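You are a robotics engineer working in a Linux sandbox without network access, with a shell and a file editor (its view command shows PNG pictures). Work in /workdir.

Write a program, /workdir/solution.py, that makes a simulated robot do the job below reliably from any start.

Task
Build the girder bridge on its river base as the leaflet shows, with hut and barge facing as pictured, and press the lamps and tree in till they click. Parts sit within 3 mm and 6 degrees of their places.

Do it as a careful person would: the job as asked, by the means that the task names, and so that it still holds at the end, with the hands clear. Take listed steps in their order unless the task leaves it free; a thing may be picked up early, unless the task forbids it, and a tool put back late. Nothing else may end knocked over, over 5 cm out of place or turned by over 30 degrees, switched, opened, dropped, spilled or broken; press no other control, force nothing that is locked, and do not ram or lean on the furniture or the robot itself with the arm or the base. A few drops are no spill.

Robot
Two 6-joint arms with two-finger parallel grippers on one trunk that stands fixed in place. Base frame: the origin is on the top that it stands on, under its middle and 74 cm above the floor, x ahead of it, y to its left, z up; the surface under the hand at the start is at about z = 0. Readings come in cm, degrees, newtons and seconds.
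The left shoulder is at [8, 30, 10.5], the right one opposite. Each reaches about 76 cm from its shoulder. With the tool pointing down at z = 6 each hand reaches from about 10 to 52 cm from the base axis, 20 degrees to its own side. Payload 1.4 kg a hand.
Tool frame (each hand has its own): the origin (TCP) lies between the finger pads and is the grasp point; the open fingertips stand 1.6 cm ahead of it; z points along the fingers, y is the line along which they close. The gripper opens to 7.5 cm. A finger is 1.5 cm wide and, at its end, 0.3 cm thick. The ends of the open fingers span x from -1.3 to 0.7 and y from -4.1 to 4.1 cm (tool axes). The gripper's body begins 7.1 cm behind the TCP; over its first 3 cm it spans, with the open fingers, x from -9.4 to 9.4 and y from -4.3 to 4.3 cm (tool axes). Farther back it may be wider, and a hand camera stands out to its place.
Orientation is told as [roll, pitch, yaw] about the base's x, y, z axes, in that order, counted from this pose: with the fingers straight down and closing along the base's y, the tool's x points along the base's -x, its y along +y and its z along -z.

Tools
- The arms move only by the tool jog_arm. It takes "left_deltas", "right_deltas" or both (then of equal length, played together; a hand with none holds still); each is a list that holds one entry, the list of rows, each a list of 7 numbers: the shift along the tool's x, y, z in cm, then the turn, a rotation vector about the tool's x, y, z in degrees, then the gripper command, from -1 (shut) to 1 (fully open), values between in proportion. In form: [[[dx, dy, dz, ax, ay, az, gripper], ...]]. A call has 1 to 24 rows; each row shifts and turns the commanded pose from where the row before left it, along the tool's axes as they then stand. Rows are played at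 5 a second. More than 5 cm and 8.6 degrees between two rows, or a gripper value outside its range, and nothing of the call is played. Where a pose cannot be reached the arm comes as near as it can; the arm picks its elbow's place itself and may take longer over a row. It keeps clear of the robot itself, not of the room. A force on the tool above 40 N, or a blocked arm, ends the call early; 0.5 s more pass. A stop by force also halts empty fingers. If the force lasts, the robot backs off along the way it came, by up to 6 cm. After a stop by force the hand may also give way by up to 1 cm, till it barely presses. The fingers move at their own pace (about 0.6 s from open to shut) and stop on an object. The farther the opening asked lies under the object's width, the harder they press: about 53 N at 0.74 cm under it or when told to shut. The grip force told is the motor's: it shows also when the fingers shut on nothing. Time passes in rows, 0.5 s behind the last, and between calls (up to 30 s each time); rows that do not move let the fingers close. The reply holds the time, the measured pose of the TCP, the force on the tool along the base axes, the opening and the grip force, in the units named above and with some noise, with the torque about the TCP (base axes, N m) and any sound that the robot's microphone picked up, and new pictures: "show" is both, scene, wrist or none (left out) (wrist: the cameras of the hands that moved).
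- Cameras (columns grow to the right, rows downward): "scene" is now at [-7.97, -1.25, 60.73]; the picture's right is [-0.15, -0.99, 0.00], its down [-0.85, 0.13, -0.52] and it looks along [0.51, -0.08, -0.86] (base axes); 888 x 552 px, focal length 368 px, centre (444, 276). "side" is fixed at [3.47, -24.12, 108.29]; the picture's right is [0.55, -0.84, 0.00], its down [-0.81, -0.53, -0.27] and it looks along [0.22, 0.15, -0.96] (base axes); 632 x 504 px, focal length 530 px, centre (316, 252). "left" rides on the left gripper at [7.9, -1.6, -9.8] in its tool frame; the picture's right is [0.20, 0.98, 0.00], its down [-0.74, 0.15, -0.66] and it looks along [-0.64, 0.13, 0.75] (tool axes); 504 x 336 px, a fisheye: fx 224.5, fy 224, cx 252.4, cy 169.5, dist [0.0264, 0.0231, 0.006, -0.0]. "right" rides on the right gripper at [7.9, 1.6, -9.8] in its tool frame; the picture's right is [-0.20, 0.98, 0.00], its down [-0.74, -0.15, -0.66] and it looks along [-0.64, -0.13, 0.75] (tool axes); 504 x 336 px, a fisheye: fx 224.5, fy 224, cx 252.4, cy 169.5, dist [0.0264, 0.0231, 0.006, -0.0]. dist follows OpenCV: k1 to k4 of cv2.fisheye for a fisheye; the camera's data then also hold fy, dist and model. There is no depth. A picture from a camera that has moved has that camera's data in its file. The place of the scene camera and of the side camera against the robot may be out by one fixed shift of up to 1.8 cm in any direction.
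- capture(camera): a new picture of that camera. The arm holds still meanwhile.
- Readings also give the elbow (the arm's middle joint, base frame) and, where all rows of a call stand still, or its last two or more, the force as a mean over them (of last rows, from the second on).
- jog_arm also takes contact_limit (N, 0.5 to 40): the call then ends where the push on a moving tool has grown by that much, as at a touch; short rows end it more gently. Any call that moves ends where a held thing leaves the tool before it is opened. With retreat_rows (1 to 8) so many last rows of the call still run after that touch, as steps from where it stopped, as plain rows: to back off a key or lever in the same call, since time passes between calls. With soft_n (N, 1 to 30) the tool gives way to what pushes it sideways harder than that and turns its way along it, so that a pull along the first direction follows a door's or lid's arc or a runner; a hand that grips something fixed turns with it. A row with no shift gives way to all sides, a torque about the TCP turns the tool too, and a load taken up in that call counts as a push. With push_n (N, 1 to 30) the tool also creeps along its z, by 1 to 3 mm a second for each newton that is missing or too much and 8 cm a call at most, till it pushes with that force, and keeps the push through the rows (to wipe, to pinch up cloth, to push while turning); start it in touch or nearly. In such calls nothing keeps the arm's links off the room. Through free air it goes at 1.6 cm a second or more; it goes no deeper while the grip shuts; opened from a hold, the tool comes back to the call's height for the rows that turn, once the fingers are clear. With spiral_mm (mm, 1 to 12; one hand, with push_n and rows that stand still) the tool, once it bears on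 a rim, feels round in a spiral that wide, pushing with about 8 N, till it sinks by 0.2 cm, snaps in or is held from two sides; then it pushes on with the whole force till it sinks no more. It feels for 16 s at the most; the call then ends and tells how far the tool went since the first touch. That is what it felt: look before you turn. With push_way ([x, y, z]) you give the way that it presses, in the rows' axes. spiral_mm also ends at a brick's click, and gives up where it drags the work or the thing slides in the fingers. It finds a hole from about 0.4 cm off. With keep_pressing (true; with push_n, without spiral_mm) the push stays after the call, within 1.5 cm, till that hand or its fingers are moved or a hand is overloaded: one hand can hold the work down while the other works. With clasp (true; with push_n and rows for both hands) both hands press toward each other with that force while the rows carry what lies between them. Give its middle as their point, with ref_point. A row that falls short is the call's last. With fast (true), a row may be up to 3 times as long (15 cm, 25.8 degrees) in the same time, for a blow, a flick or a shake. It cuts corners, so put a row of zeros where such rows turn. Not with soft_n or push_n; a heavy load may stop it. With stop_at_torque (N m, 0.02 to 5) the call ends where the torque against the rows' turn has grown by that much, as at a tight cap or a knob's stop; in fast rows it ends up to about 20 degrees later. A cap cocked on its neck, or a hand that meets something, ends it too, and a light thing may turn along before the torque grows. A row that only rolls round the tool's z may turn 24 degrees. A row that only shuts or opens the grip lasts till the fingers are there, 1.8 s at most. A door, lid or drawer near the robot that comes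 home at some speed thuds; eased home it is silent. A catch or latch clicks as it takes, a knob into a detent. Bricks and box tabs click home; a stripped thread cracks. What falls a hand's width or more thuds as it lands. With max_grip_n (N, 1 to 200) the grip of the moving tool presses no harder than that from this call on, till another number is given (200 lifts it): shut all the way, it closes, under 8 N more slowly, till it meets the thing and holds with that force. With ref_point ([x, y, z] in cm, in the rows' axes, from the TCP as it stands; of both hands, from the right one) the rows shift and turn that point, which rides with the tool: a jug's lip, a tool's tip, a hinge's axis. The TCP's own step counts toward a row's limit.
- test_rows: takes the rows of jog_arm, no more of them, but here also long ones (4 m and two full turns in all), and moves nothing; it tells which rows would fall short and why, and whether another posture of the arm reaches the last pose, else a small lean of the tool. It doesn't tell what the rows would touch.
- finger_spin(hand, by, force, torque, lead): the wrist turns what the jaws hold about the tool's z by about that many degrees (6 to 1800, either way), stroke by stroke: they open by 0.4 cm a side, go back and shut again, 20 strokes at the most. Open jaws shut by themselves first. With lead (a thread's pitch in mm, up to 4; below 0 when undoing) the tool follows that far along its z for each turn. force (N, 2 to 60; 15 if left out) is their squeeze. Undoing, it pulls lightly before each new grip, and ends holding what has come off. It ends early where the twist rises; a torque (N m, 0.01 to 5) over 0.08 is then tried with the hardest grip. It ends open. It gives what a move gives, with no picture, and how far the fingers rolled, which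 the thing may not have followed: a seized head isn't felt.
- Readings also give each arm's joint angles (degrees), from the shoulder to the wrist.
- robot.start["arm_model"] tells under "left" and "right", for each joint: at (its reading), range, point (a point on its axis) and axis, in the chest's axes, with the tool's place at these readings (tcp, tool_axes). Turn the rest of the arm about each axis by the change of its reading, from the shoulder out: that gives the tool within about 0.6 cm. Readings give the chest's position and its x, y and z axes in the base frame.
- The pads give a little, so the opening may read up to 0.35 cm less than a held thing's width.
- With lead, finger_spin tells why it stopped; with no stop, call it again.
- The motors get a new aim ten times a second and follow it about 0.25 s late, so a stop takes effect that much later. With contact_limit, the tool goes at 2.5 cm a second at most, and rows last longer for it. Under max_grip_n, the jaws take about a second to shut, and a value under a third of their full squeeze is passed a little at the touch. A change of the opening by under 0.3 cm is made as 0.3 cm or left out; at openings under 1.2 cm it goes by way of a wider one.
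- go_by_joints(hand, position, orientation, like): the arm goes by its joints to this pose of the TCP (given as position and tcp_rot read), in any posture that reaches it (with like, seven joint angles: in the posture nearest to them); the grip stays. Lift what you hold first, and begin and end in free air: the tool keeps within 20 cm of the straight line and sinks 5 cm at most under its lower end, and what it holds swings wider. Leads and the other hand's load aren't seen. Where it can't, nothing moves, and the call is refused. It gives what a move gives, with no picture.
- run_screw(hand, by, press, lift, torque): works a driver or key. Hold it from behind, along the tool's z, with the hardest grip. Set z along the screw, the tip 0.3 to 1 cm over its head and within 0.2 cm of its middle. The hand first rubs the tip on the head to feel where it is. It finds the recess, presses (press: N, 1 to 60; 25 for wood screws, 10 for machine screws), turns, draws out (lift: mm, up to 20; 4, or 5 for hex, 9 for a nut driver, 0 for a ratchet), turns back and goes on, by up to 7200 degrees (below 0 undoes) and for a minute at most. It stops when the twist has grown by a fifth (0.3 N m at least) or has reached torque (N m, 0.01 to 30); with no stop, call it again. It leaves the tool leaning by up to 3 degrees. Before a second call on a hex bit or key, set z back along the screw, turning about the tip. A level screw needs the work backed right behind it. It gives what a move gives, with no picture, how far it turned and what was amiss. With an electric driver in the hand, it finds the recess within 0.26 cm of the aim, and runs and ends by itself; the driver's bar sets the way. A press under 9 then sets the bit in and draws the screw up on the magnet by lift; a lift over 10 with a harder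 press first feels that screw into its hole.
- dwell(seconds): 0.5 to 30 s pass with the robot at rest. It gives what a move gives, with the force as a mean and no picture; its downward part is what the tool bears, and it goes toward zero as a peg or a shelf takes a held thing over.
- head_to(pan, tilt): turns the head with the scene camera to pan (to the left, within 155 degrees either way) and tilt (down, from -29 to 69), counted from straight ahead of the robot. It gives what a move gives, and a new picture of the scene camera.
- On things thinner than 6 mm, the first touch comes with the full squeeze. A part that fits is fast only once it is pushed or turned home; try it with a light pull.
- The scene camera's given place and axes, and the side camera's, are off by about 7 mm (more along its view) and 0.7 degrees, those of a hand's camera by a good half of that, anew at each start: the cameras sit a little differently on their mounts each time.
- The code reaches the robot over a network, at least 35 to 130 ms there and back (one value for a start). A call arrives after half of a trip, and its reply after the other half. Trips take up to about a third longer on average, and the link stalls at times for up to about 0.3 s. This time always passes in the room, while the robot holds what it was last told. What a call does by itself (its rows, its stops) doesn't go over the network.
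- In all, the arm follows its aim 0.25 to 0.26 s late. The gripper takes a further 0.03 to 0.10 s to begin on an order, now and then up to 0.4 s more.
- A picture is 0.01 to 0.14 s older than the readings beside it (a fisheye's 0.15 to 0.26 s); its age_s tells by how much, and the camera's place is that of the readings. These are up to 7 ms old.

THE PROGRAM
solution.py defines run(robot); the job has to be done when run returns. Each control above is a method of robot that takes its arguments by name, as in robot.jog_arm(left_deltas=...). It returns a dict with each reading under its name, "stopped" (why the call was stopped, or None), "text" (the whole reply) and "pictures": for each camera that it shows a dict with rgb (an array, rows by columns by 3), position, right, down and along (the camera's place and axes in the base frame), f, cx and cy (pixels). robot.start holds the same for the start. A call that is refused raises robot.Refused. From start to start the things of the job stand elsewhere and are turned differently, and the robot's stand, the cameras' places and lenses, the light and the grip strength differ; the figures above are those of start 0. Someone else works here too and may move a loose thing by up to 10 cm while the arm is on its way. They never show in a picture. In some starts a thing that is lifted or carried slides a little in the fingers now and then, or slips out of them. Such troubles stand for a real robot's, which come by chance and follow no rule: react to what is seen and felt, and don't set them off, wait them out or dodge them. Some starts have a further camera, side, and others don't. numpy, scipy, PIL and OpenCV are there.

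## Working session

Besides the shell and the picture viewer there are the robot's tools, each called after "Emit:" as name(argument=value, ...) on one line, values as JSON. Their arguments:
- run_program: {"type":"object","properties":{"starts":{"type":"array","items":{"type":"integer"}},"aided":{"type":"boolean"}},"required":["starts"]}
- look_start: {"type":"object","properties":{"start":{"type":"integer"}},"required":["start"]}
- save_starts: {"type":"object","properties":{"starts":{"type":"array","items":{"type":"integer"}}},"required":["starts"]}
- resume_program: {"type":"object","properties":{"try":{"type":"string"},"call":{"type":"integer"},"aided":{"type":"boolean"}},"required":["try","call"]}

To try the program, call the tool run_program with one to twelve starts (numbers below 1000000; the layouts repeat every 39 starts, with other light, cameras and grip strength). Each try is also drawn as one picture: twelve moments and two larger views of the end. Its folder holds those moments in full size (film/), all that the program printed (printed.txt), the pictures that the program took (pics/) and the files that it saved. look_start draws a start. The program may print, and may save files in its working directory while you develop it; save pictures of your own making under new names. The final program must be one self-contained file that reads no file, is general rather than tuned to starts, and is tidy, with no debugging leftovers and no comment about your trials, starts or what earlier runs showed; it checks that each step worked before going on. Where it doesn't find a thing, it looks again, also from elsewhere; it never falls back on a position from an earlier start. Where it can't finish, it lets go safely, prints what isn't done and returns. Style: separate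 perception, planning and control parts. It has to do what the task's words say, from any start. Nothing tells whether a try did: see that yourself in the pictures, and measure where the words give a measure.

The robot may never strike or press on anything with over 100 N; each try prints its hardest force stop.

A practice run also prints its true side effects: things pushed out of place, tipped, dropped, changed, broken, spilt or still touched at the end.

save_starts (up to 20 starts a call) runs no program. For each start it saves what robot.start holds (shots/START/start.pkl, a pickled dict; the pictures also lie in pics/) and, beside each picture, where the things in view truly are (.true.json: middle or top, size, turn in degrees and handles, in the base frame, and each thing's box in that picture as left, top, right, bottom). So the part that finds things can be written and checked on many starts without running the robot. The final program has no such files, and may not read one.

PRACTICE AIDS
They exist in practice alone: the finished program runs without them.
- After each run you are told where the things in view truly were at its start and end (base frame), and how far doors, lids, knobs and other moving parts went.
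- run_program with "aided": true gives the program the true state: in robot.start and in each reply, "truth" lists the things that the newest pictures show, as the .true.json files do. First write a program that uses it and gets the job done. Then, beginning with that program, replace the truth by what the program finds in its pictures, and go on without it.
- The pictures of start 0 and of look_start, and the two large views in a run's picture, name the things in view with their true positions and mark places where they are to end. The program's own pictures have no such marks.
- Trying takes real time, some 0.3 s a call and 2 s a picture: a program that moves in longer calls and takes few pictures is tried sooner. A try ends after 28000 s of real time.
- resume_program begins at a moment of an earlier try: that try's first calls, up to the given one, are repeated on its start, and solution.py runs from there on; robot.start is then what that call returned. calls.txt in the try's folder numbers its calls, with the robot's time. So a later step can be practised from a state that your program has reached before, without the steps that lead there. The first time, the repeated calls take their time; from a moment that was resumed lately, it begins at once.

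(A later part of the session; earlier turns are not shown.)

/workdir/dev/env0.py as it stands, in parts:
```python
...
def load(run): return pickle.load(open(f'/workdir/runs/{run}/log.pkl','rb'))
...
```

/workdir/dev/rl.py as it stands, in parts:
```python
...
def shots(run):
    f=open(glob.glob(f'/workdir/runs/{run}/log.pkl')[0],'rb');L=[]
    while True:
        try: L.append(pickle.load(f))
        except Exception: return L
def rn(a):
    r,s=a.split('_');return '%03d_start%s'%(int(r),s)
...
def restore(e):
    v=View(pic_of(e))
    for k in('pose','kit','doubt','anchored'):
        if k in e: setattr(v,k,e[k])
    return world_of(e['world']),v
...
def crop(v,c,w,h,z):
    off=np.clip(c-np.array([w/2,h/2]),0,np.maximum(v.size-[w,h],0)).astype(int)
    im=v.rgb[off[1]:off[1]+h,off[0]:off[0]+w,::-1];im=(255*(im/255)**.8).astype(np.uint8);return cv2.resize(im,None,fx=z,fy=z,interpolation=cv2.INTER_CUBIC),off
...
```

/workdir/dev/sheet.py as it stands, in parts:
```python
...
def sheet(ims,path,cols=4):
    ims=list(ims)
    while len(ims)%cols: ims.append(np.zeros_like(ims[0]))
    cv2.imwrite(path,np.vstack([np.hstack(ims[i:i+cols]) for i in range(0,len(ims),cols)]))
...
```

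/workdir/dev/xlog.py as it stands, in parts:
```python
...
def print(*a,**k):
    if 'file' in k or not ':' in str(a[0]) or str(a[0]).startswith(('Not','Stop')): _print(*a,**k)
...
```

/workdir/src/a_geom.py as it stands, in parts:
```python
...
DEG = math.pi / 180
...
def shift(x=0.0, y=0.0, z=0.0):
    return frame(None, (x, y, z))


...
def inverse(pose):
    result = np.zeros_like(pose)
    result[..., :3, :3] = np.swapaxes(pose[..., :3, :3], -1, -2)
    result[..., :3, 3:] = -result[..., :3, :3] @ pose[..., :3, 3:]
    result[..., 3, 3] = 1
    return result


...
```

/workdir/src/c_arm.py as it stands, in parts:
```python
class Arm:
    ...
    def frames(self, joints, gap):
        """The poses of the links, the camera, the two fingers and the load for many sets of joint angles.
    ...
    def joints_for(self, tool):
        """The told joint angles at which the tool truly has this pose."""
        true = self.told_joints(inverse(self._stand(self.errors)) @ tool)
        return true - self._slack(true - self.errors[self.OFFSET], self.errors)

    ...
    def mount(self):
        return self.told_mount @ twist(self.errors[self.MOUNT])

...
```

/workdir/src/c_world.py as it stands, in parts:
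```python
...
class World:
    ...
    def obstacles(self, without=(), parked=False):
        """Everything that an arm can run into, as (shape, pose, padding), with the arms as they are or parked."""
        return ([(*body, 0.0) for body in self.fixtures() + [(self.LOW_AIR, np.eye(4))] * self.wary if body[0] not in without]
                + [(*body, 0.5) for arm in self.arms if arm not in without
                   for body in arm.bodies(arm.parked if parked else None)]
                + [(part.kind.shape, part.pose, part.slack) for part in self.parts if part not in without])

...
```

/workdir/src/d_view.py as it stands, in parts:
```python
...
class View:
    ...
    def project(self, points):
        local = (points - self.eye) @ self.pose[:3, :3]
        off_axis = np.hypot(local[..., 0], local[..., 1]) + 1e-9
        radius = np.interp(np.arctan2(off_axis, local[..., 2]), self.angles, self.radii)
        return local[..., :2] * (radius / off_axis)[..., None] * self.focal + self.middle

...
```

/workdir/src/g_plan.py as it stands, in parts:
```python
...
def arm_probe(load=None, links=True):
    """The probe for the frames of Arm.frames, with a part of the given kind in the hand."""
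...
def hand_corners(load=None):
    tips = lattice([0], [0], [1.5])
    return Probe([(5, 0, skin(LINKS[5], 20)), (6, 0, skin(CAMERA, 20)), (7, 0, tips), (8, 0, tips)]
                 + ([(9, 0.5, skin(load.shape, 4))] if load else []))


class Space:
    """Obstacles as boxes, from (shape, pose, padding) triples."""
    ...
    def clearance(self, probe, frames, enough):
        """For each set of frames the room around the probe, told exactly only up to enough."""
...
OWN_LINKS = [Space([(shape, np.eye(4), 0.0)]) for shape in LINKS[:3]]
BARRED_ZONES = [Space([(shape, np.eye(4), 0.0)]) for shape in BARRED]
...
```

```bash
cd /workdir && cat dev/xlog.py dev/ev.py dev/rl.py dev/ed.py dev/mk.sh; cat dev/mock.py; ls runs | tail -8
```

```text
# ---- development logging
import pickle,time,traceback
np.set_printoptions(precision=2,suppress=True,linewidth=200,legacy='1.25')
LOG=open('log.txt','w');SHOTS=[];PK=open('log.pkl','wb');STATE=dict(n=0,quiet=0,e=None)
def log(*a): print(*a,file=LOG,flush=True)
def tw(M): return untwist(M)/[.1,.1,.1,DEG,DEG,DEG]
def wrap(owner,name):
    def deco(f):
        g=globals();old=g[name] if owner is None else getattr(owner,name)
        new=lambda *a,**k:f(old,*a,**k)
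        if owner is None: g[name]=new
        else: setattr(owner,name,new)
    return deco
def flush():
    if STATE['e']: pickle.dump(STATE['e'],PK);PK.flush();STATE['e']=None
def begin(w,pic,arm):
    flush();p=dict(pic);p['rgb']=cv2.imencode('.png',np.asarray(pic['rgb'],np.uint8))[1].tobytes();STATE['e']=e=dict(pic=p,fits=[],hand=arm and arm.hand)
    log('    picture',STATE['n'],e['hand'],'cpu %.0f'%time.process_time());STATE['n']+=1;return e
def snap(w):
    return dict(stand=w.stand,head=w.head,wary=w.wary,parts=[(p.kind.name,p.pose,p.sure,p.slack,p.seat and p.seat.name) for p in w.parts],
      arms=[dict(told_mount=a.told_mount,joints=a.joints,gap=a.gap,hold=a.hold,errors=a.errors,covariance=a.covariance,load=w.parts.index(a.load) if a.load in w.parts else None) for a in w.arms])
def finish(e,w,v):
    if v: e.update(pose=v.pose,kit=v.kit,doubt=v.doubt,anchored=v.anchored)
    e['world']=snap(w);return v
@wrap(None,'wrist_view')
def _(old,w,arm,pic,*a,**k): e=begin(w,pic,arm);return finish(e,w,old(w,arm,pic,*a,**k))
@wrap(None,'scene_view')
def _(old,w,pic): e=begin(w,pic,None);return finish(e,w,old(w,pic))
@wrap(Fit,'__init__')
def _(old,self,shape,guess,*a,**k):
    old(self,shape,guess,*a,**k)
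    if STATE['quiet']: return
    n=next((x.name for x in KINDS if x.shape is shape),'land' if shape is LANDMARKS else 'group')
    log('      fit',n,'q%.2f n%d'%(self.quality,self.support),tw(inverse(guess)@self.pose));STATE['e']['fits'].append((n,self.pose,self.quality))
def quietly(f,*a,**k):
    STATE['quiet']+=1
    try: return f(*a,**k)
    finally: STATE['quiet']-=1
def pd(p): return '%s %s t%.0f'%(p.kind.name,p.centre.round(1),math.acos(np.clip(p.pose[2,2],-1,1))/DEG)
@wrap(None,'discover')
def _(old,w,*a):
    n=len(w.parts);quietly(old,w,*a)
    for p in w.parts[n:]: log('  FOUND',pd(p),'q%.2f'%p.clarity)
@wrap(None,'appraise')
def _(old,w,p,v):
    k=p.kind.name;r=quietly(old,w,p,v);log('  APPRAISE',len(p.views),k[:3],'->',pd(p),'trust %.2f lead %.2f'%r);return r
@wrap(None,'audit')
def _(old,w,v):
    b={p:p.clarity for p in w.loose()};quietly(old,w,v)
    for p in b:
        if not p.sure: log('  AUDIT',pd(p),'%.2f -> %.2f'%(b[p],p.clarity))
@wrap(Rig,'play')
def _(old,self,arm,joints=(),still=0,**o):
    try: r=old(self,arm,joints,still,**o);return r
    finally:
        extra=[l for l in self.reply['text'].split('\n') if not l.startswith(('time_s','left_','right_','chest','head','stops so far')) and 'joints allow' not in l]
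        log('   %.1f'%self.reply['time_s'],arm.hand[0],len(joints),*[k for k in o],'miss',(arm.tool-arm.links(joints[-1])[5])[:3,3]*10 if len(joints) else '','F',self.force(arm).round(),'gap',arm.gap,*(['NOTE']+extra if extra else []))
@wrap(Setback,'__init__')
def _(old,self,*a): old(self,*a);log('  SETBACK',*a)
def dump(w):
    flush();pickle.dump(snap(w),open('end.pkl','wb'));log('cpu',time.process_time())
@wrap(None,'misfit')
def _(old,k,P,T): r=old(k,P,T);log('  misfit',np.array(r)*10,(P-T)[:3,3]*10,tw(inverse(T)@k.nearest_twin(P,T))[3:]);return r
@wrap(None,'is_seated')
def _(old,w,p,s,v): r=old(w,p,s,v);log('  SEATED' if r else '  UNSEATED',s.name);return r
@wrap(Builder,'execute')
def _(old,self,T,seat):
    log('PLAN',seat and seat.name,pd(T.part),'%.1f'%T.cost,*['%s%s(t%.0f w%.1f)'%(s.arm.hand[0],'*'*s.in_air,math.degrees(math.acos(-s.tool[2,2]*.999999)),s.width) if s else 'held' for s in T.chain],'t=%.0f'%self.rig.reply['time_s']);return old(self,T,seat)
@wrap(Builder,'__init__')
def _(old,self,r): old(self,r);STATE['b']=self
_print=print
def print(*a,**k):
    if 'file' in k or not ':' in str(a[0]) or str(a[0]).startswith(('Not','Stop')): _print(*a,**k)
@wrap(None,'run')
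def _(old,robot):
    try: old(robot)
    except Exception: t=[l for l in traceback.format_exc().split('\n') if l.strip(' ~^')];log(*t,sep='\n');print('EXC',*t[-3:],sep='\n')
    dump(STATE['b'].world)
"""events of a run, compressed"""
import sys,re
for a in sys.argv[1:]:
    r,s=a.split('_');print('==',a);pic=0;plan='';ev={};seat='survey'
    for n,l in enumerate(open('/workdir/runs/%03d_start%s/log.txt'%(int(r),s)),1):
        l=' '.join(l.split()).replace('straight girder','sg').replace('bowed girder','bg')
        if l.startswith('picture'): pic=l.split()[1]
        if l.startswith('PLAN'): seat=' '.join(l[5:].split(' [')[0].split()[:-1])
        if l.startswith(('SETBACK','UNSEATED','AUDIT','RETRY','cpu','MOVED')) or 'NOTE' in l:
            l=l.split('NOTE')[-1].replace('SETBACK','').strip()[:70]
            if l.startswith('cpu'): l=l[:7]+f' pics {pic}'
            ev.setdefault(seat,{}).setdefault(re.sub(r'[-\d.]+|left|right','',l),[l]).append(f'{n}p{pic}')
    for seat,d in ev.items(): print(' ',seat+':','; '.join(f"{v[0]} [{' '.join(v[1:3])}{' x%d'%(len(v)-1) if len(v)>3 else ''}]" for v in d.values()))
"""read run logs"""
from sim0 import *
KN={k.name:k for k in KINDS};SN={s.name:s for s in SEATS}
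def shots(run):
    f=open(glob.glob(f'/workdir/runs/{run}/log.pkl')[0],'rb');L=[]
    while True:
        try: L.append(pickle.load(f))
        except Exception: return L
def rn(a):
    r,s=a.split('_');return '%03d_start%s'%(int(r),s)
def world_of(d):
    w=World([Arm(h,a['told_mount']) for h,a in zip(HANDS,d['arms'])]);w.place_robot(d['stand']);w.head=d['head'];w.wary=d['wary']
    for n,P,sure,slack,seat in d['parts']:
        p=Part(KN[n],P);p.sure,p.slack,p.seat=sure,slack,SN.get(seat);w.parts.append(p)
    for a,x in zip(w.arms,d['arms']):
        a.__dict__.update(x);a.load=None if x['load'] is None else w.parts[x['load']]
    return w
def pic_of(e):
    p=dict(e['pic']);p['rgb']=cv2.imdecode(np.frombuffer(p['rgb'],np.uint8),1);return p
def restore(e):
    v=View(pic_of(e))
    for k in('pose','kit','doubt','anchored'):
        if k in e: setattr(v,k,e[k])
    return world_of(e['world']),v
def dots(im,v,shape,pose,others,z,off,col):
    e=Edges(v,shape,pose,others,1,900)
    if e.count:
        for p in (e.pixels-off+.5)*z-.5: cv2.circle(im,tuple((p*16).astype(int)),11,col,-1,cv2.LINE_AA,4)
def crop(v,c,w,h,z):
    off=np.clip(c-np.array([w/2,h/2]),0,np.maximum(v.size-[w,h],0)).astype(int)
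    im=v.rgb[off[1]:off[1]+h,off[0]:off[0]+w,::-1];im=(255*(im/255)**.8).astype(np.uint8);return cv2.resize(im,None,fx=z,fy=z,interpolation=cv2.INTER_CUBIC),off
def draw(e,i):
    w,v=restore(e);f=[x for x in e['fits'] if x[0] in KN];f=max(f,key=lambda x:x[2]) if f else None
    if 'z' in i: z=2.4;im,off=crop(v,v.project(apply(f[1],KN[f[0]].shape.centre)) if f else v.middle,210,140,z)
    else: z=1 if v.fisheye else 1.135;im,off=crop(v,v.middle,*v.size,z)
    if 'p' not in i:
        for p in w.parts:
            if f and p.kind.name==f[0] and p is min([q for q in w.parts if q.kind is p.kind],key=lambda q:distance(q.pose[:3,3],f[1][:3,3])): p.pose=f[1];p.hot=1
        for p in w.parts: dots(im,v,p.kind.shape,p.pose if hasattr(p,'hot') else v.kit@p.pose,w.bodies([p]),z,off,(0,0,255) if hasattr(p,'hot') else (0,255,255) if p.sure else (255,255,0))
        dots(im,v,LANDMARKS,v.kit,w.bodies([s for s,_ in LANDMARKS.members]),z,off,(255,0,255))
    return lab(im,f"{i} {f[0]} {f[2]:.2f}" if f else str(i))
if __name__=='__main__':
    ims=[]
    for a in sys.argv[1:]:
        r,I=a.split(':');L=shots(rn(r))
        for i in I.split(','): ims.append(draw(L[int(i.strip('pz'))],i))
    big=max(i.shape[1] for i in ims)>600
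    sheet([cv2.resize(i,(1008,672) if big else (504,336)) for i in ims],'/workdir/v/a.png',1 if len(ims)==1 else 2 if big or len(ims) in(2,4) else 3)
def sub(path,a,b,n=1):
    path='/workdir/src/'+[f for f in __import__('os').listdir('/workdir/src') if f.startswith(path)][0] if '/' not in path else path
    s=open(path).read(); assert s.count(a)>=1,(path,a); assert n==0 or s.count(a)==1,('many',path,a); open(path,'w').write(s.replace(a,b))
def between(path,a,b,new):
    path='/workdir/src/'+[f for f in __import__('os').listdir('/workdir/src') if f.startswith(path)][0] if '/' not in path else path
    s=open(path).read(); i=s.index(a); j=s.index(b,i+1) if b else len(s); open(path,'w').write(s[:i]+new+s[j:])
#!/bin/bash
cd /workdir; python - src/*.py "$@" <<'P'
import sys,ast
s='\n\n\n'.join(open(f).read().strip('\n') for f in sys.argv[1:])+'\n';ast.parse(s);open('solution.py','w').write(s)
P
wc -l solution.py
"""kinematic mock: python mock.py layout [drop_call ...]"""
from sim0 import *
import os
s=int(sys.argv[1]);os.makedirs(f'/workdir/runs/000_start{s}',exist_ok=True);os.chdir(f'/workdir/runs/000_start{s}')
exec(compile(open('/workdir/dev/xlog.py').read(),'/workdir/dev/xlog.py','exec'),vars(sys.modules['env']));from env import run,log
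class Mock:
    class Refused(Exception): pass
    def __init__(m):
        m.d=d=pickle.load(open(f'/workdir/shots/{s}/start.pkl','rb'));m.w=w=truth_world(s);m.t=0;m.n=0;m.start=d
        for k,xy in((BARGE,(6,25.5)),(TREE,(15,29))): w.parts.append(part_(k,k.settled(shift(*xy)),0))
        for a in w.arms: a.joints=a.told_joints(told_tool(d,a.hand));a.told_mount=inverse(told_tool(d,a.hand))@View(d['pictures'][a.hand]).pose
    def reply(m,text=''):
        r=dict(stopped=None,text=text,time_s=m.t);r['head pan, tilt']=m.d['head pan, tilt']
        for a in m.w.arms:
            T=a.told_tool(a.joints);R=T@turn(1,math.pi);h=a.hand
            r.update({h+'_position':T[:3,3],h+'_tcp_rot':np.degrees([math.atan2(R[2,1],R[2,2]),-math.asin(R[2,0]),math.atan2(R[1,0],R[0,0])]),h+'_finger_gap':a.gap,h+'_ft_force':np.zeros(3)})
        return r
    def pic(m,name,told,true):
        p=dict(m.d['pictures'][name]);p.update(right=told[:3,0],down=told[:3,1],along=told[:3,2],position=told[:3,3]);v=View(p);v.pose=true
        px=np.stack(np.meshgrid(*map(np.arange,v.size)),-1).astype(float);_,o,pa,no=cast(m.w.bodies(),v.eye,v.rays(px).reshape(-1,3))
        p['rgb']=cv2.GaussianBlur(shade(pa,no[:,2]).reshape(*px.shape[:2],3).astype(np.uint8),(0,0),.9);return {name:p}
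    def capture(m,camera):
        a=m.w.arms[HANDS.index(camera)];return dict(pictures=m.pic(camera,a.told_tool(a.joints)@a.told_mount,a.tool@a.mount))
    def head_to(m,pan,tilt):
        T=shift(-8,0,60)@turn(2,(pan-90)*DEG)@turn(0,(-90-tilt)*DEG);return dict(m.reply(),pictures=m.pic('scene',T,m.w.stand@T))
    def jog_arm(m,left_deltas=None,right_deltas=None,fast=False,push_n=0,**o):
        a=m.w.arms[left_deltas is None];T=a.told_tool(a.joints);rows=(left_deltas or right_deltas)[0];m.t+=.2*len(rows)+.6;b=m.w.arms[left_deltas is not None]
        for r in rows:
            if np.linalg.norm(r[:3])>5*(1+2*fast) or np.linalg.norm(r[3:6])>8.6*(1+2*fast) or abs(r[6])>1: raise m.Refused('row %s'%r)
            T=T@twist(np.array(r[:6])*[1,1,1,DEG,DEG,DEG])
        if push_n: T=shift(z=-.4)@T
        a.joints=a.told_joints(T);assert a.leeway(a.joints)>-.03;g=3.75*(r[6]+1)
        if a.load:
            a.load.pose=a.tool@a.hold;m.n+=fast
            if fast and str(m.n) in sys.argv[2:]: p=a.load;p.pose=p.kind.settled(shift(-14,RANDOM.uniform(-20,20))@turn(2,1.)@p.kind.rests[0]);a.load=None;a.gap=0;log('DROP');return m.reply()
            if g>a.gap: a.load=None;a.gap=g
        else:
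            if g<.1<a.gap:
                tip=apply(a.tool,FINGERTIP);p=min(m.w.parts,key=lambda p:distance(apply(p.pose,skin(p.kind.shape,.5)),tip).min());G,W,_=grasps_of(p.kind)
                X=(p.pose@p.kind.symmetries)[:,None]@G;i=(distance(X[...,:3,3],a.tool[:3,3])+3*angle_between(X,a.tool)).argmin();g=W[i%len(G)]-.1;a.load=p;a.hold=inverse(G[i%len(G)])
            a.gap=g
        return m.reply('a click' if push_n else '')
m=Mock();run(m);print(m.t,time.process_time(),[(q.name,round(d,1)) for q in SEATS if (d:=min(distance(p.pose[:3,3],q.pose[:3,3]) for p in m.w.parts))>.3][:3])
009_start17
009_start23
009_start5
009_start6
010_start0
010_start13
010_start21
010_start5
```

```bash
cd /workdir/dev && python ev.py 10_0 10_5 10_13 10_21 | cut -c1-420; sed -n 1050,1110p ../runs/010_start0/log.txt | grep -v "fit land" | cut -c1-230
```

```text
== 10_0
  left footing: the footing is not where it was [288p52 459p90]; the footing is not clearly seen in the hand [566p106 590p109]
  right footing: the footing is not where it was [665p121]
  left pier: the pier is not where it was [896p151 921p155]
  right pier: left hand out of reach, approached as far as the arm can: row 1 (row 1 [1060p170]; out of reach [1061p170]; stops so far: 1, the hardest at 56 N stopped in row 4 (right hand): th [1092p175 1099p176 x9]; the pier does not come up [1093p175]; stops so far: 1, the hardest at 56 N [1094p175 1101p176 x120]; stopped in row 3 (right hand): the force on the tool passed its limit  [1100p176 1107p177 x10]; stops 
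  left deck: stops so far: 12, the hardest at 62 N [1471p258 1472p258 x67]
  rear left sg: stops so far: 12, the hardest at 62 N [1651p297 1652p297 x31]; the sg is not where it was [1662p299]
  front left sg: stops so far: 12, the hardest at 62 N [1761p316 1762p316 x14]
  barge: stops so far: 12, the hardest at 62 N [1820p324 1821p324 x14]
  hut: stops so far: 12, the hardest at 62 N [1886p332 1887p332 x20]
  left lamp: stops so far: 12, the hardest at 62 N [1956p343 1957p343 x298]; the left tool went since the first touch: [0.03, 0.15, -0.73] heard: s [1987p348 2366p406 x3]; the left tool went since the first touch: [0.03, -0.02, -0.01] stops s [2017p352]; the left tool went since the first touch: [0.03, 0.0, 0.01] stops so f [2045p356 2116p367 x13]; the left tool went since the first touch: [0.94, -0.08, 0.89] heard: 
== 10_5
  left footing: the footing is not where it was [178p25]
  right pier: the pier is not where it was [650p83 670p86 x6]; the pier is not clearly seen in the hand [800p105 826p107 x8]
  None: the pier is not clearly seen in the hand [1008p121 1035p123 x84]; cpu 484 pics 287 [3183p287]
== 10_13
  left footing: the footing is not clearly seen in the hand [201p28 228p30]
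  left abutment: the abutment is not clearly seen in the hand [462p54 502p57]; the abutment has slid in the fingers [523p59]
  right pier: the pier is not where it was [830p94]
  rear left sg: UNSEATED rear left sg [1138p136]
  front left sg: UNSEATED front left sg [1210p146]
  rear right sg: UNSEATED rear right sg [1274p155]
  barge: the barge is not where it was [1480p182 1501p185 x6]; the barge has slid in the fingers [1586p197]
  left lamp: the left tool went since the first touch: [0.02, 0.04, 0.0] [1832p229 1855p232 x21]; the lamp does not go in [1957p245 2187p273 x3]; the lamp is not clearly seen in the hand [1989p248 2024p251 x11]; the left tool went since the first touch: [0.16, -0.01, -0.73] heard:  [2082p259 2494p305]; heard: pop [2105p261 2578p311]
  right lamp: the left tool went since the first touch: [0.02, 0.03, -0.01] [2792p333 2816p337 x11]; the lamp does not go in [2900p350 3060p376]; the left tool went since the first touch: [0.0, -0.01, -0.1] heard: sn [3019p370]; there is no way to bring the part there [3074p377 3087p378 x3]; the part is not to be found [3113p380 3126p381 x3]; stops so far: 1, the hardest at 55 N stopped in row 13 (left hand): th [314
== 10_21
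  left footing: the footing is not where it was [258p41 283p45]
  right footing: the footing is not where it was [375p59 410p65]
  left abutment: the abutment is not where it was [485p76]
  right abutment: the abutment is not where it was [625p95 650p99 x5]
  left deck: the deck is not where it was [1044p145 1064p148]
  rear left sg: the sg is not clearly seen in the hand [1286p178 1312p180]; the sg is not where it was [1350p184 1384p188 x4]; left hand out of reach, approached as far as the arm can: row 7 (row 7 [1450p195 1465p196 x8]; out of reach [1451p195 1466p196 x8]
  front left sg: left hand out of reach, approached as far as the arm can: row 1 (row 1 [1570p203 1585p204 x14]; out of reach [1571p203 1586p204 x14]
  rear right sg: left hand out of reach, approached as far as the arm can: row 1 (row 1 [1780p217 1795p218 x14]; out of reach [1781p217 1796p218 x14]
  front right sg: left hand out of reach, approached as far as the arm can: row 2 (row 2 [1990p231 2005p232 x13]; out of reach [1991p231 2006p232 x13]; there is no free way [2185p244]
  None: there is no free way [2199p245 2213p246 x12]; left hand out of reach, approached as far as the arm can: row 1 (row 1 [2255p249 2270p250 x68]; out of reach [2256p249 2271p250 x68]; the sg is not clearly seen in the hand [3401p327 3436p330 x18]; cpu 593 pics 378 [3955p378]
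      fit pier q0.55 n157 [ 0.58  2.03 -0.49  0.42 -0.12 -0.78]
      fit pier q0.55 n157 [ 0.58  2.03 -0.49  0.42 -0.12 -0.78]
   1190.9 l 6 miss [-1.23 -5.81  5.47] F [-0.  4.  3.] gap 7.49
   1192.3 l 2 miss [-1.02 -5.29  4.07] F [-0.  0.  5.] gap 7.49
   1193.6 l 1 miss [-1.02 -4.98  3.79] F [-1. -1.  5.] gap 7.49
    picture 170 left cpu 193
      fit pier q0.52 n183 [-1.09 -1.88 -0.42 -0.09  0.24  0.25]
      fit pier q0.52 n183 [-1.09 -1.88 -0.42 -0.09  0.24  0.25]
   1194.8 l 1 miss [-3.29 -5.96  4.9 ] F [-0. -2.  5.] gap 7.49 NOTE left hand out of reach, approached as far as the arm can: row 1 (row 1: the arm would meet the robot's body; short by 1.0 cm and 2.0 degrees)
  SETBACK out of reach
   1196.7 l 4 miss [  2.06  12.82 -12.79] F [ 0. -3. -0.] gap 7.49
    picture 171 None cpu 193
   1201.2 l 11 fast miss [ 1.22 -3.15  0.64] F [-1.  0. -1.] gap 7.49
   1203.9 l 8 fast miss [-1.91  0.73  1.01] F [-0. -0.  1.] gap 7.49
    picture 172 left cpu 194
  APPRAISE 1 pie -> pier [-32.4 -15.9   3.3] t4 trust 0.51 lead 2.00
   1206.3 l 6 fast miss [-1.68  1.46 -2.7 ] F [-0. -1. -1.] gap 7.49
   1209.4 l 10 fast miss [1.37 0.12 4.29] F [-2.  4. -0.] gap 7.49
    picture 173 left cpu 195
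  APPRAISE 2 pie -> pier [-32.4 -15.9   3.3] t4 trust 0.50 lead 1.74
PLAN right pier pier [-32.4 -15.9   3.3] t4 7.9 r(t29 w2.8) r(t30 w2.8) r(t10 w5.0) r(t10 w5.0) t=1209
   1215.0 l 15 fast miss [-1.23 -0.36  3.5 ] F [-1.  0. -2.] gap 7.49
   1219.9 l 19 fast miss [ 1.13  0.41 -1.52] F [ 0. -1. -1.] gap 7.49
   1226.5 r 25 fast miss [ 1.8  -1.21  0.85] F [2. 0. 0.] gap 3.71
   1227.6 r 0 miss  F [ 0. -0.  0.] gap 4.19
    picture 174 right cpu 196
      fit pier q0.61 n151 [-2.04 -1.6  -0.2  -0.01  0.69 -0.18]
      fit pier q0.61 n151 [-2.04 -1.6  -0.2  -0.01  0.69 -0.18]
   1229.7 r 4 miss [-0.29 -1.28  0.65] F [2. 0. 0.] gap 4.19
    picture 175 right cpu 197
      fit pier q0.59 n171 [ 0.62  0.29 -0.33 -0.35 -0.32 -0.14]
      fit pier q0.59 n171 [ 0.62  0.29 -0.33 -0.35 -0.33 -0.14]
   1231.2 r 0 miss  F [ 1. -2.  1.] gap 2.69
   1232.6 r 8 miss [  1.02  -0.25 -49.41] F [-3.  2. -2.] gap 2.69 NOTE stops so far: 1, the hardest at 56 N stopped in row 4 (right hand): the force on the tool passed its limit at 56 N (the readings are from after the stop); the
  SETBACK the pier does not come up
   1233.7 r 0 miss  F [-4. -1. -4.] gap 2.69 NOTE stops so far: 1, the hardest at 56 N
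    picture 176 right cpu 197
      fit pier q0.61 n156 [ 0.12 -1.79  0.03 -1.44  0.17 -0.86]
PLAN right pier pier [-32.6 -15.8   3.3] t4 6.0 held r(t28 w2.9) r(t10 w5.0) r(t10 w5.0) t=1234
   1236.1 r 9 fast miss [-143.61  -15.3  -121.79] F [-2.  2. -3.] gap 2.69 NOTE stops so far: 2, the hardest at 56 N stopped in row 3 (right hand): the force on the tool passed its limit at 40 N (the readings are from after the st
  SETBACK stopped in row 3 (right hand): the force on the tool passed its limit at 40 N (the readings are from after the stop); the commanded pose is now the measured one
   1237.1 r 0 miss  F [-2.  1. -3.] gap 2.69 NOTE stops so far: 2, the hardest at 56 N
    picture 177 right cpu 198
      fit pier q0.55 n158 [-0.74 -0.09  0.03 -0.03  0.82 -0.1 ]
PLAN right pier pier [-32.6 -15.8   3.3] t5 6.0 held r(t28 w2.9) r(t10 w5.0) r(t10 w5.0) t=1237
   1239.4 r 5 fast miss [-29.79   4.25 -60.13] F [-1.  2. -1.] gap 2.69 NOTE stops so far: 3, the hardest at 56 N stopped in row 3 (right hand): the force on the tool passed its limit at 42 N (the readings are from after the stop)
  SETBACK stopped in row 3 (right hand): the force on the tool passed its limit at 42 N (the readings are from after the stop); the commanded pose is now the measured one
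   1240.4 r 0 miss  F [-3.  2. -3.] gap 2.69 NOTE stops so far: 3, the hardest at 56 N
    picture 178 right cpu 199
```

```bash
cd /workdir/dev && python rl.py 10_0:172p,173p,174p,175,175p,177p
```

```text
(no output)
```

View /workdir/v/a.png

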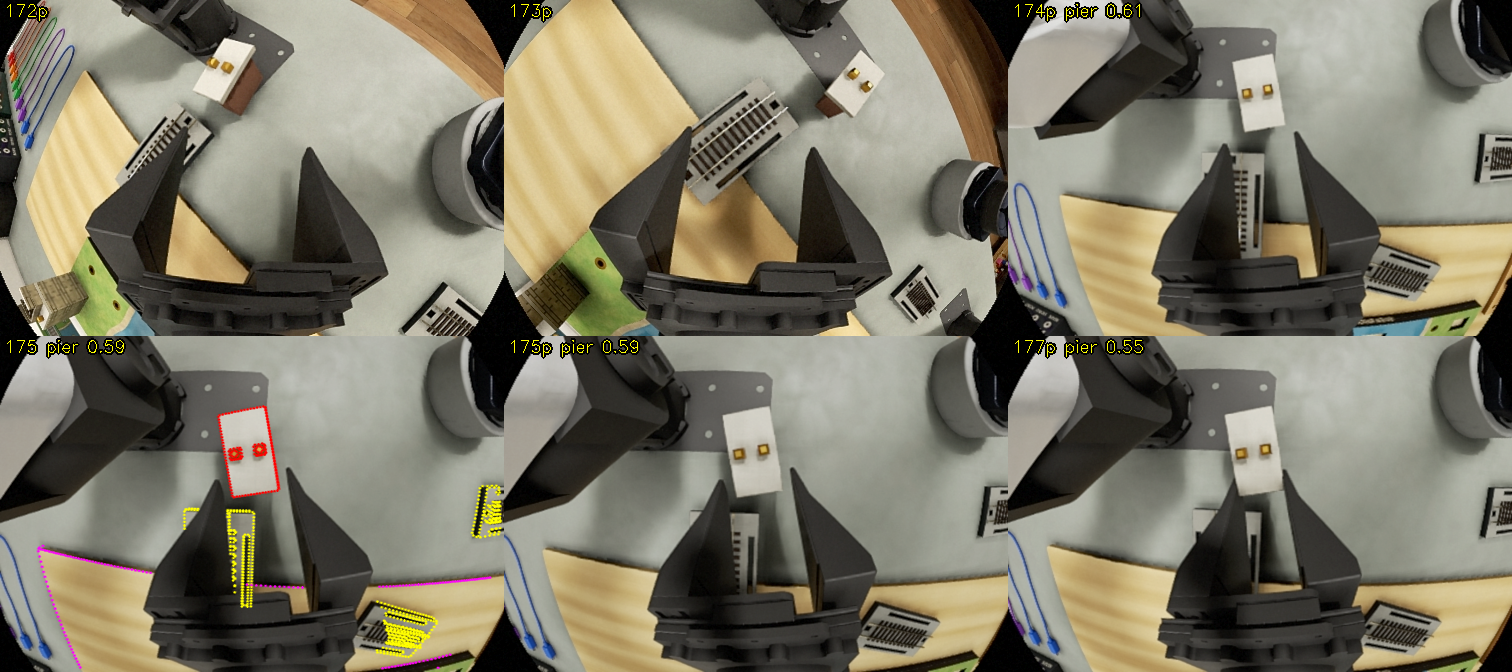

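```bash
cd /workdir/dev && cat > t40.py <<'E'
from rl import *
L=shots(rn('10_0'));w,v=restore(L[176]);a=w.arms[1]
print(a.joints/DEG, a.tool, a.mount[:3,3])
for z in (0,1,2,3,4,5):
    j=a.joints_for(shift(z=z)@a.tool);F=a.frames(j[None],a.gap)
    print(z,(j/DEG).round(),[l.clearance(hand_corners(),inverse(F[:,[n]])@F,9).round(1) for n,l in enumerate(OWN_LINKS)],[zn.clearance(arm_probe(None,False),inverse(F[:,[n]])@F,9).round(1) for n,zn in enumerate(BARRED_ZONES,10)],Space(w.obstacles([a,a.load])).clearance(arm_probe(),F,9).round(1))
E
python t40.py; ls ../runs/010_start0 ../runs/010_start0/film; grep -n "1232\.\|1236\." ../runs/010_start0/calls.txt | cut -c1-250
```

```text
[ 35.348  -2.385 132.914  72.782 -13.092  16.472] [[ -0.855  -0.244  -0.458 -30.059]
 [ -0.245   0.968  -0.057 -15.303]
 [  0.457   0.063  -0.887   5.911]
 [  0.      0.      0.      1.   ]] [  7.97    1.597 -10.066]
0 [ 35.  -2. 133.  73. -13.  16.] [array([3.3]), array([2.1]), array([8.])] [array([-0.1]), array([0.7])] [2.6]
1 [ 35.  -3. 131.  75. -13.  16.] [array([3.]), array([2.4]), array([8.])] [array([-0.1]), array([0.9])] [3.5]
2 [ 35.  -4. 130.  78. -13.  16.] [array([3.]), array([2.6]), array([7.5])] [array([-0.1]), array([1.1])] [4.1]
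3 [ 35.  -5. 128.  80. -13.  16.] [array([3.]), array([2.8]), array([6.8])] [array([0.6]), array([1.3])] [4.4]
4 [ 35.  -6. 126.  83. -13.  16.] [array([3.]), array([3.1]), array([6.1])] [array([1.5]), array([1.6])] [4.9]
5 [ 35.  -7. 125.  85. -13.  16.] [array([3.]), array([3.3]), array([5.4])] [array([2.5]), array([1.8])] [5.5]
../runs/010_start0:
calls.txt
end.pkl
film
film.png
log.pkl
log.txt
pics
printed.txt
solution.py

../runs/010_start0/film:
00_0s.png
01_132s.png
02_505s.png
03_818s.png
04_1198s.png
05_1551s.png
06_1837s.png
07_1975s.png
08_2237s.png
09_2572s.png
10_3341s.png
11_3654s.png
515:515 1232.6 s jog_arm
518:518 1236.1 s jog_arm
```

```bash
cd /workdir/dev && sed -n 1110,1260p ../runs/010_start0/log.txt | grep -v "fit land\|SETBACK stopped" | sed 's/NOTE stops so far: \([0-9]*\), the hardest at/N\1/; s/(right hand).*limit at//; s/(the readings.*//' | cut -c1-150 | grep -v " r 0 miss"; head -c 1500 ../runs/010_start0/printed.txt
```

```text
      fit pier q0.55 n158 [-0.22 -0.01 -0.01  0.02  0.32  0.17]
PLAN right pier pier [-32.6 -15.8   3.4] t5 6.0 held r(t28 w2.9) r(t10 w5.0) r(t10 w5.0) t=1240
   1242.8 r 6 fast miss [-35.68 -89.32 -44.71] F [-1.  5. -5.] gap 2.69 N4 56 N stopped in row 3  50 N 
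    picture 179 right cpu 200
      fit pier q0.53 n157 [-0.78  0.8  -0.7   1.25  1.09 -0.12]
PLAN right pier pier [-32.6 -15.8   3.4] t4 6.0 held r(t30 w2.9) r(t10 w5.0) r(t10 w5.0) t=1244
   1246.4 r 11 fast miss [-193.18   16.07 -108.75] F [-5.  0. -7.] gap 2.69 N5 56 N stopped in row 3  45 N 
    picture 180 right cpu 201
      fit pier q0.56 n158 [-0.12  0.55 -0.34  0.82  0.36  0.48]
PLAN right pier pier [-32.6 -15.8   3.4] t5 6.0 held r(t31 w2.9) r(t10 w5.0) r(t10 w5.0) t=1247
   1250.0 r 13 fast miss [-181.33   71.07 -169.83] F [-5.  2. -5.] gap 2.69 N6 56 N stopped in row 3  45 N 
    picture 181 right cpu 203
      fit pier q0.56 n158 [ 0.37  0.24 -0.27  0.48 -0.15  0.74]
PLAN right pier pier [-32.6 -15.8   3.3] t5 6.0 held r(t31 w2.9) r(t10 w5.0) r(t10 w5.0) t=1251
   1253.7 r 15 fast miss [-266.59   91.63 -149.67] F [-3.  3. -3.] gap 2.69 N7 56 N stopped in row 3  44 N 
    picture 182 right cpu 204
      fit pier q0.54 n158 [ 0.19  0.21 -0.18  0.32 -0.13  0.32]
PLAN right pier pier [-32.6 -15.8   3.4] t5 6.0 held r(t31 w2.9) r(t10 w5.0) r(t10 w5.0) t=1255
   1257.4 r 5 fast miss [-26.58 -27.86 -51.58] F [-4.  1. -5.] gap 2.69 N8 56 N stopped in row 3  52 N 
    picture 183 right cpu 205
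      fit pier q0.55 n157 [-0.61  0.1  -0.32  0.43  0.36 -0.71]
PLAN right pier pier [-32.6 -15.8   3.4] t5 6.1 held r(t32 w2.9) r(t10 w5.0) r(t10 w5.0) t=1258
   1261.1 r 9 fast miss [ -59.32 -182.85  -44.08] F [-1.  2. -2.] gap 2.69 N9 56 N stopped in row 3  45 N 
    picture 184 right cpu 207
      fit pier q0.50 n158 [-1.26  0.89 -0.59  1.3   1.3  -0.52]
PLAN right pier pier [-32.6 -15.8   3.4] t4 6.1 held r(t33 w2.9) r(t10 w5.0) r(t10 w5.0) t=1262
   1265.4 r 11 fast miss [-27.4  -73.89 -43.77] F [-1.  5. -1.] gap 2.75 N10 56 N stopped in row 5  47 N 
    picture 185 right cpu 208
      fit pier q0.49 n180 [ 0.09 -2.64  0.94 -1.77  1.83  4.26]
PLAN right pier pier [-32.6 -15.7   3.4] t5 6.1 held r(t32 w3.0) r(t10 w5.0) r(t10 w5.0) t=1266
   1269.2 r 12 fast miss [-145.63  -94.45 -143.6 ] F [3. 6. 2.] gap 2.72 N11 62 N stopped in row 3  62 N 
    picture 186 right cpu 210
      fit pier q0.50 n177 [-1.15 -1.55 -1.07 -0.17  0.5  -1.56]
PLAN right pier pier [-32.6 -15.7   3.4] t6 6.1 held r(t32 w2.9) r(t10 w5.0) r(t10 w5.0) t=1270
  SETBACK the pier has left the fingers
   1273.0 r 9 fast miss [-123.76  -21.81 -105.33] F [2. 0. 1.] gap 0.0 N12 62 N stopped in row 3  59 N 
    picture 187 None cpu 211
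   1279.8 r 14 fast miss [ 5.39 -2.26 -5.24] F [-1. -1. -4.] gap 0.0 N12 62 N
   1283.6 r 14 fast miss [ 1.74  3.37 -0.1 ] F [-0. -0.  0.] gap 0.0 N12 62 N
    picture 188 right cpu 212
  APPRAISE 1 pie -> pier [-30.  -15.8   2.9] t5 trust 0.20 lead 1.29
   1289.8 r 18 fast miss [ 0.43 -2.66 -1.04] F [-1.  1. -2.] gap 7.49 N12 62 N
   1293.4 r 13 fast miss [-1.07  2.45  1.01] F [ 1. -2.  2.] gap 7.49 N12 62 N
    picture 189 None cpu 213
   1307.1 l 29 fast miss [ 2.34  0.79 -0.98] F [-0.  1.  0.] gap 7.49 N12 62 N
    picture 190 left cpu 218
  FOUND pier [-10.3  -6.9   3.9] t6 q0.29
   1312.0 l 10 fast miss [-0.95 -0.46 -1.04] F [-4.  2. -1.] gap 7.49 N12 62 N
    picture 191 left cpu 220
  APPRAISE 1 pie -> pier [-10.4  -6.8   3.8] t5 trust 0.00 lead 0.00
   1316.1 l 12 fast miss [0.38 2.62 3.98] F [ 1. -3.  1.] gap 7.49 N12 62 N
    picture 192 left cpu 220
    picture 193 None cpu 221
  FOUND pier [-32.4 -16.1   3. ] t4 q0.45
   1322.9 l 7 fast miss [ 0.78 -0.5   0.61] F [-1.  1.  0.] gap 7.49 N12 62 N
    picture 194 left cpu 223
  APPRAISE 1 pie -> pier [-32.5 -16.    3.2] t4 trust 0.43 lead 1.45
   1326.6 l 10 fast miss [-2.12 -0.13 -0.3 ] F [-1.  2. -1.] gap 7.49 N12 62 N
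    picture 195 left cpu 223
  APPRAISE 2 pie -> pier [-32.4 -15.9   3.4] t4 trust 0.44 lead 1.68
   1331.8 l 17 fast miss [ 0.39 -1.18  0.09] F [ 1. -1. -0.] gap 7.49 N12 62 N
    picture 196 left cpu 224
  APPRAISE 3 pie -> pier [-32.6 -15.8   3.4] t4 trust 0.45 lead 1.94
  SETBACK there is no free way
   1338.2 l 13 fast miss [-1.13  1.39  1.01] F [-2. -0.  0.] gap 7.49 N12 62 N
    picture 197 left cpu 227
  APPRAISE 4 pie -> pier [-32.6 -15.8   3.3] t4 trust 0.34 lead 58.24
    picture 198 None cpu 227
   1348.5 l 13 fast miss [-0.81 -0.9  -1.82] F [ 0. -2. -0.] gap 7.49 N12 62 N
   1350.5 l 5 fast miss [0.85 0.85 4.27] F [-1.  4. -1.] gap 7.49 N12 62 N
    picture 199 left cpu 232
   1358.1 l 27 fast miss [-0.28  1.28 -5.22] F [1. 2. 2.] gap 7.49 N12 62 N
   1360.7 l 8 fast miss [-0.25  0.21  3.37] F [ 0. -2. -1.] gap 7.49 N12 62 N
   1365.2 r 17 fast miss [-1.39 -0.72  0.31] F [ 1.  2. -0.] gap 7.49 N12 62 N
    picture 200 right cpu 232
   1369.5 r 15 fast miss [ 1.59 -0.85  2.75] F [ 1. -1.  2.] gap 7.49 N12 62 N
   1376.6 r 27 fast miss [ 3.74 -0.61 -3.87] F [-1. -2. -0.] gap 7.49 N12 62 N
    picture 201 right cpu 233
   1381.7 r 15 fast miss [-0.35  1.66 -4.39] F [4. 2. 2.] gap 7.49 N12 62 N
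   1383.9 r 7 fast miss [-0.09 -2.03  5.14] F [ 4. -1.  2.] gap 7.49 N12 62 N
   1386.2 r 6 fast miss [-0.85  2.14 -1.29] F [ 1. -0.  1.] gap 7.49 N12 62 N
    picture 202 right cpu 234
   1388.1 r 3 fast miss [ 2.89 -1.28 -2.96] F [-0.  0. -2.] gap 7.49 N12 62 N
   1391.5 r 12 fast miss [-1.51 -1.58  1.38] F [-3.  2. -1.] gap 7.49 N12 62 N
    picture 203 right cpu 235
  FOUND pier [-11.5 -37.1   3.9] t4 q0.33
   1397.9 r 15 fast miss [-1.69  3.12  0.69] F [ 0. -2.  1.] gap 7.49 N12 62 N
    picture 204 right cpu 237
  APPRAISE 1 pie -> pier [-11.6 -37.1   3.9] t4 trust 0.00 lead 0.00
   1403.8 r 22 fast miss [-1.03  0.07 -0.12] F [-1. -1. -0.] gap 7.49 N12 62 N
    picture 205 right cpu 238
   1409.2 r 14 fast miss [ 0.25 -0.26  1.9 ] F [-2. -5. -2.] gap 7.49 N12 62 N
    picture 206 right cpu 239
  FOUND pier [-13.6  26.4   4. ] t83 q0.36
   1413.4 r 9 fast miss [-0.39 -0.08 -1.71] F [ 1.  1. -0.] gap 7.49 N12 62 N
    picture 207 right cpu 240
Not done: right pier, middle deck, right deck, rear right straight girder, front right straight girder, rear middle bowed girder, front middle bowed girder, left lamp, right lamp, tree
```

```bash
cd /workdir/dev && cat > t41.py <<'E'
from rl import *
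L=shots(rn('10_0'));ims=[]
for i in (172,173,194,195,196,197):
    w,v=restore(L[i]);im,off=crop(v,v.project(np.array([-32.4,-15.9,2.])),150,100,3.36);ims.append(lab(im,str(i)))
sheet(ims,'/workdir/v/a.png',3)
import json
for s in (0,39):
  for f in glob.glob(f'/workdir/shots/{s}/pics/*scene*.true.json'):
    for t in json.load(open(f)) if isinstance(json.load(open(f)),list) else json.load(open(f))['things']:
        if 'pier' in str(t): print(s,t)
E
python t41.py
```

```text
0 {'name': 'pier footing', 'centre': [34.0, -34.6, 2.2], 'size': [3.0, 5.6, 2.6], 'yaw': -43.0, 'tilt': 0, 'foot_top_z': [0.9, 3.5], 'box': [557, 211, 594, 241]}
0 {'name': 'brick pier', 'centre': [51.4, -43.9, 3.8], 'size': [2.8, 5.0, 5.8], 'yaw': 148.0, 'tilt': 0, 'foot_top_z': [0.9, 6.7], 'box': [580, 144, 607, 170]}
0 {'name': 'pier footing', 'centre': [30.4, -42.9, 2.2], 'size': [3.0, 5.6, 2.6], 'yaw': -171.0, 'tilt': 0, 'foot_top_z': [0.9, 3.5], 'box': [604, 225, 623, 249]}
0 {'name': 'brick pier', 'centre': [9.3, -21.1, 3.3], 'size': [2.8, 5.0, 5.8], 'yaw': -78.0, 'tilt': 2, 'foot_top_z': [0.3, 6.2], 'box': [532, 333, 568, 375]}
39 {'name': 'pier footing', 'centre': [34.0, -34.6, 2.2], 'size': [3.0, 5.6, 2.6], 'yaw': -43.0, 'tilt': 0, 'foot_top_z': [0.9, 3.5], 'box': [590, 180, 634, 216]}
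39 {'name': 'brick pier', 'centre': [51.4, -43.9, 3.8], 'size': [2.8, 5.0, 5.8], 'yaw': 148.0, 'tilt': 0, 'foot_top_z': [0.9, 6.7], 'box': [618, 98, 651, 130]}
39 {'name': 'pier footing', 'centre': [30.4, -42.9, 2.2], 'size': [3.0, 5.6, 2.6], 'yaw': -171.0, 'tilt': 0, 'foot_top_z': [0.9, 3.5], 'box': [645, 196, 671, 224]}
39 {'name': 'brick pier', 'centre': [9.3, -21.1, 3.3], 'size': [2.8, 5.0, 5.8], 'yaw': -78.0, 'tilt': 2, 'foot_top_z': [0.3, 6.2], 'box': [560, 324, 603, 373]}
```

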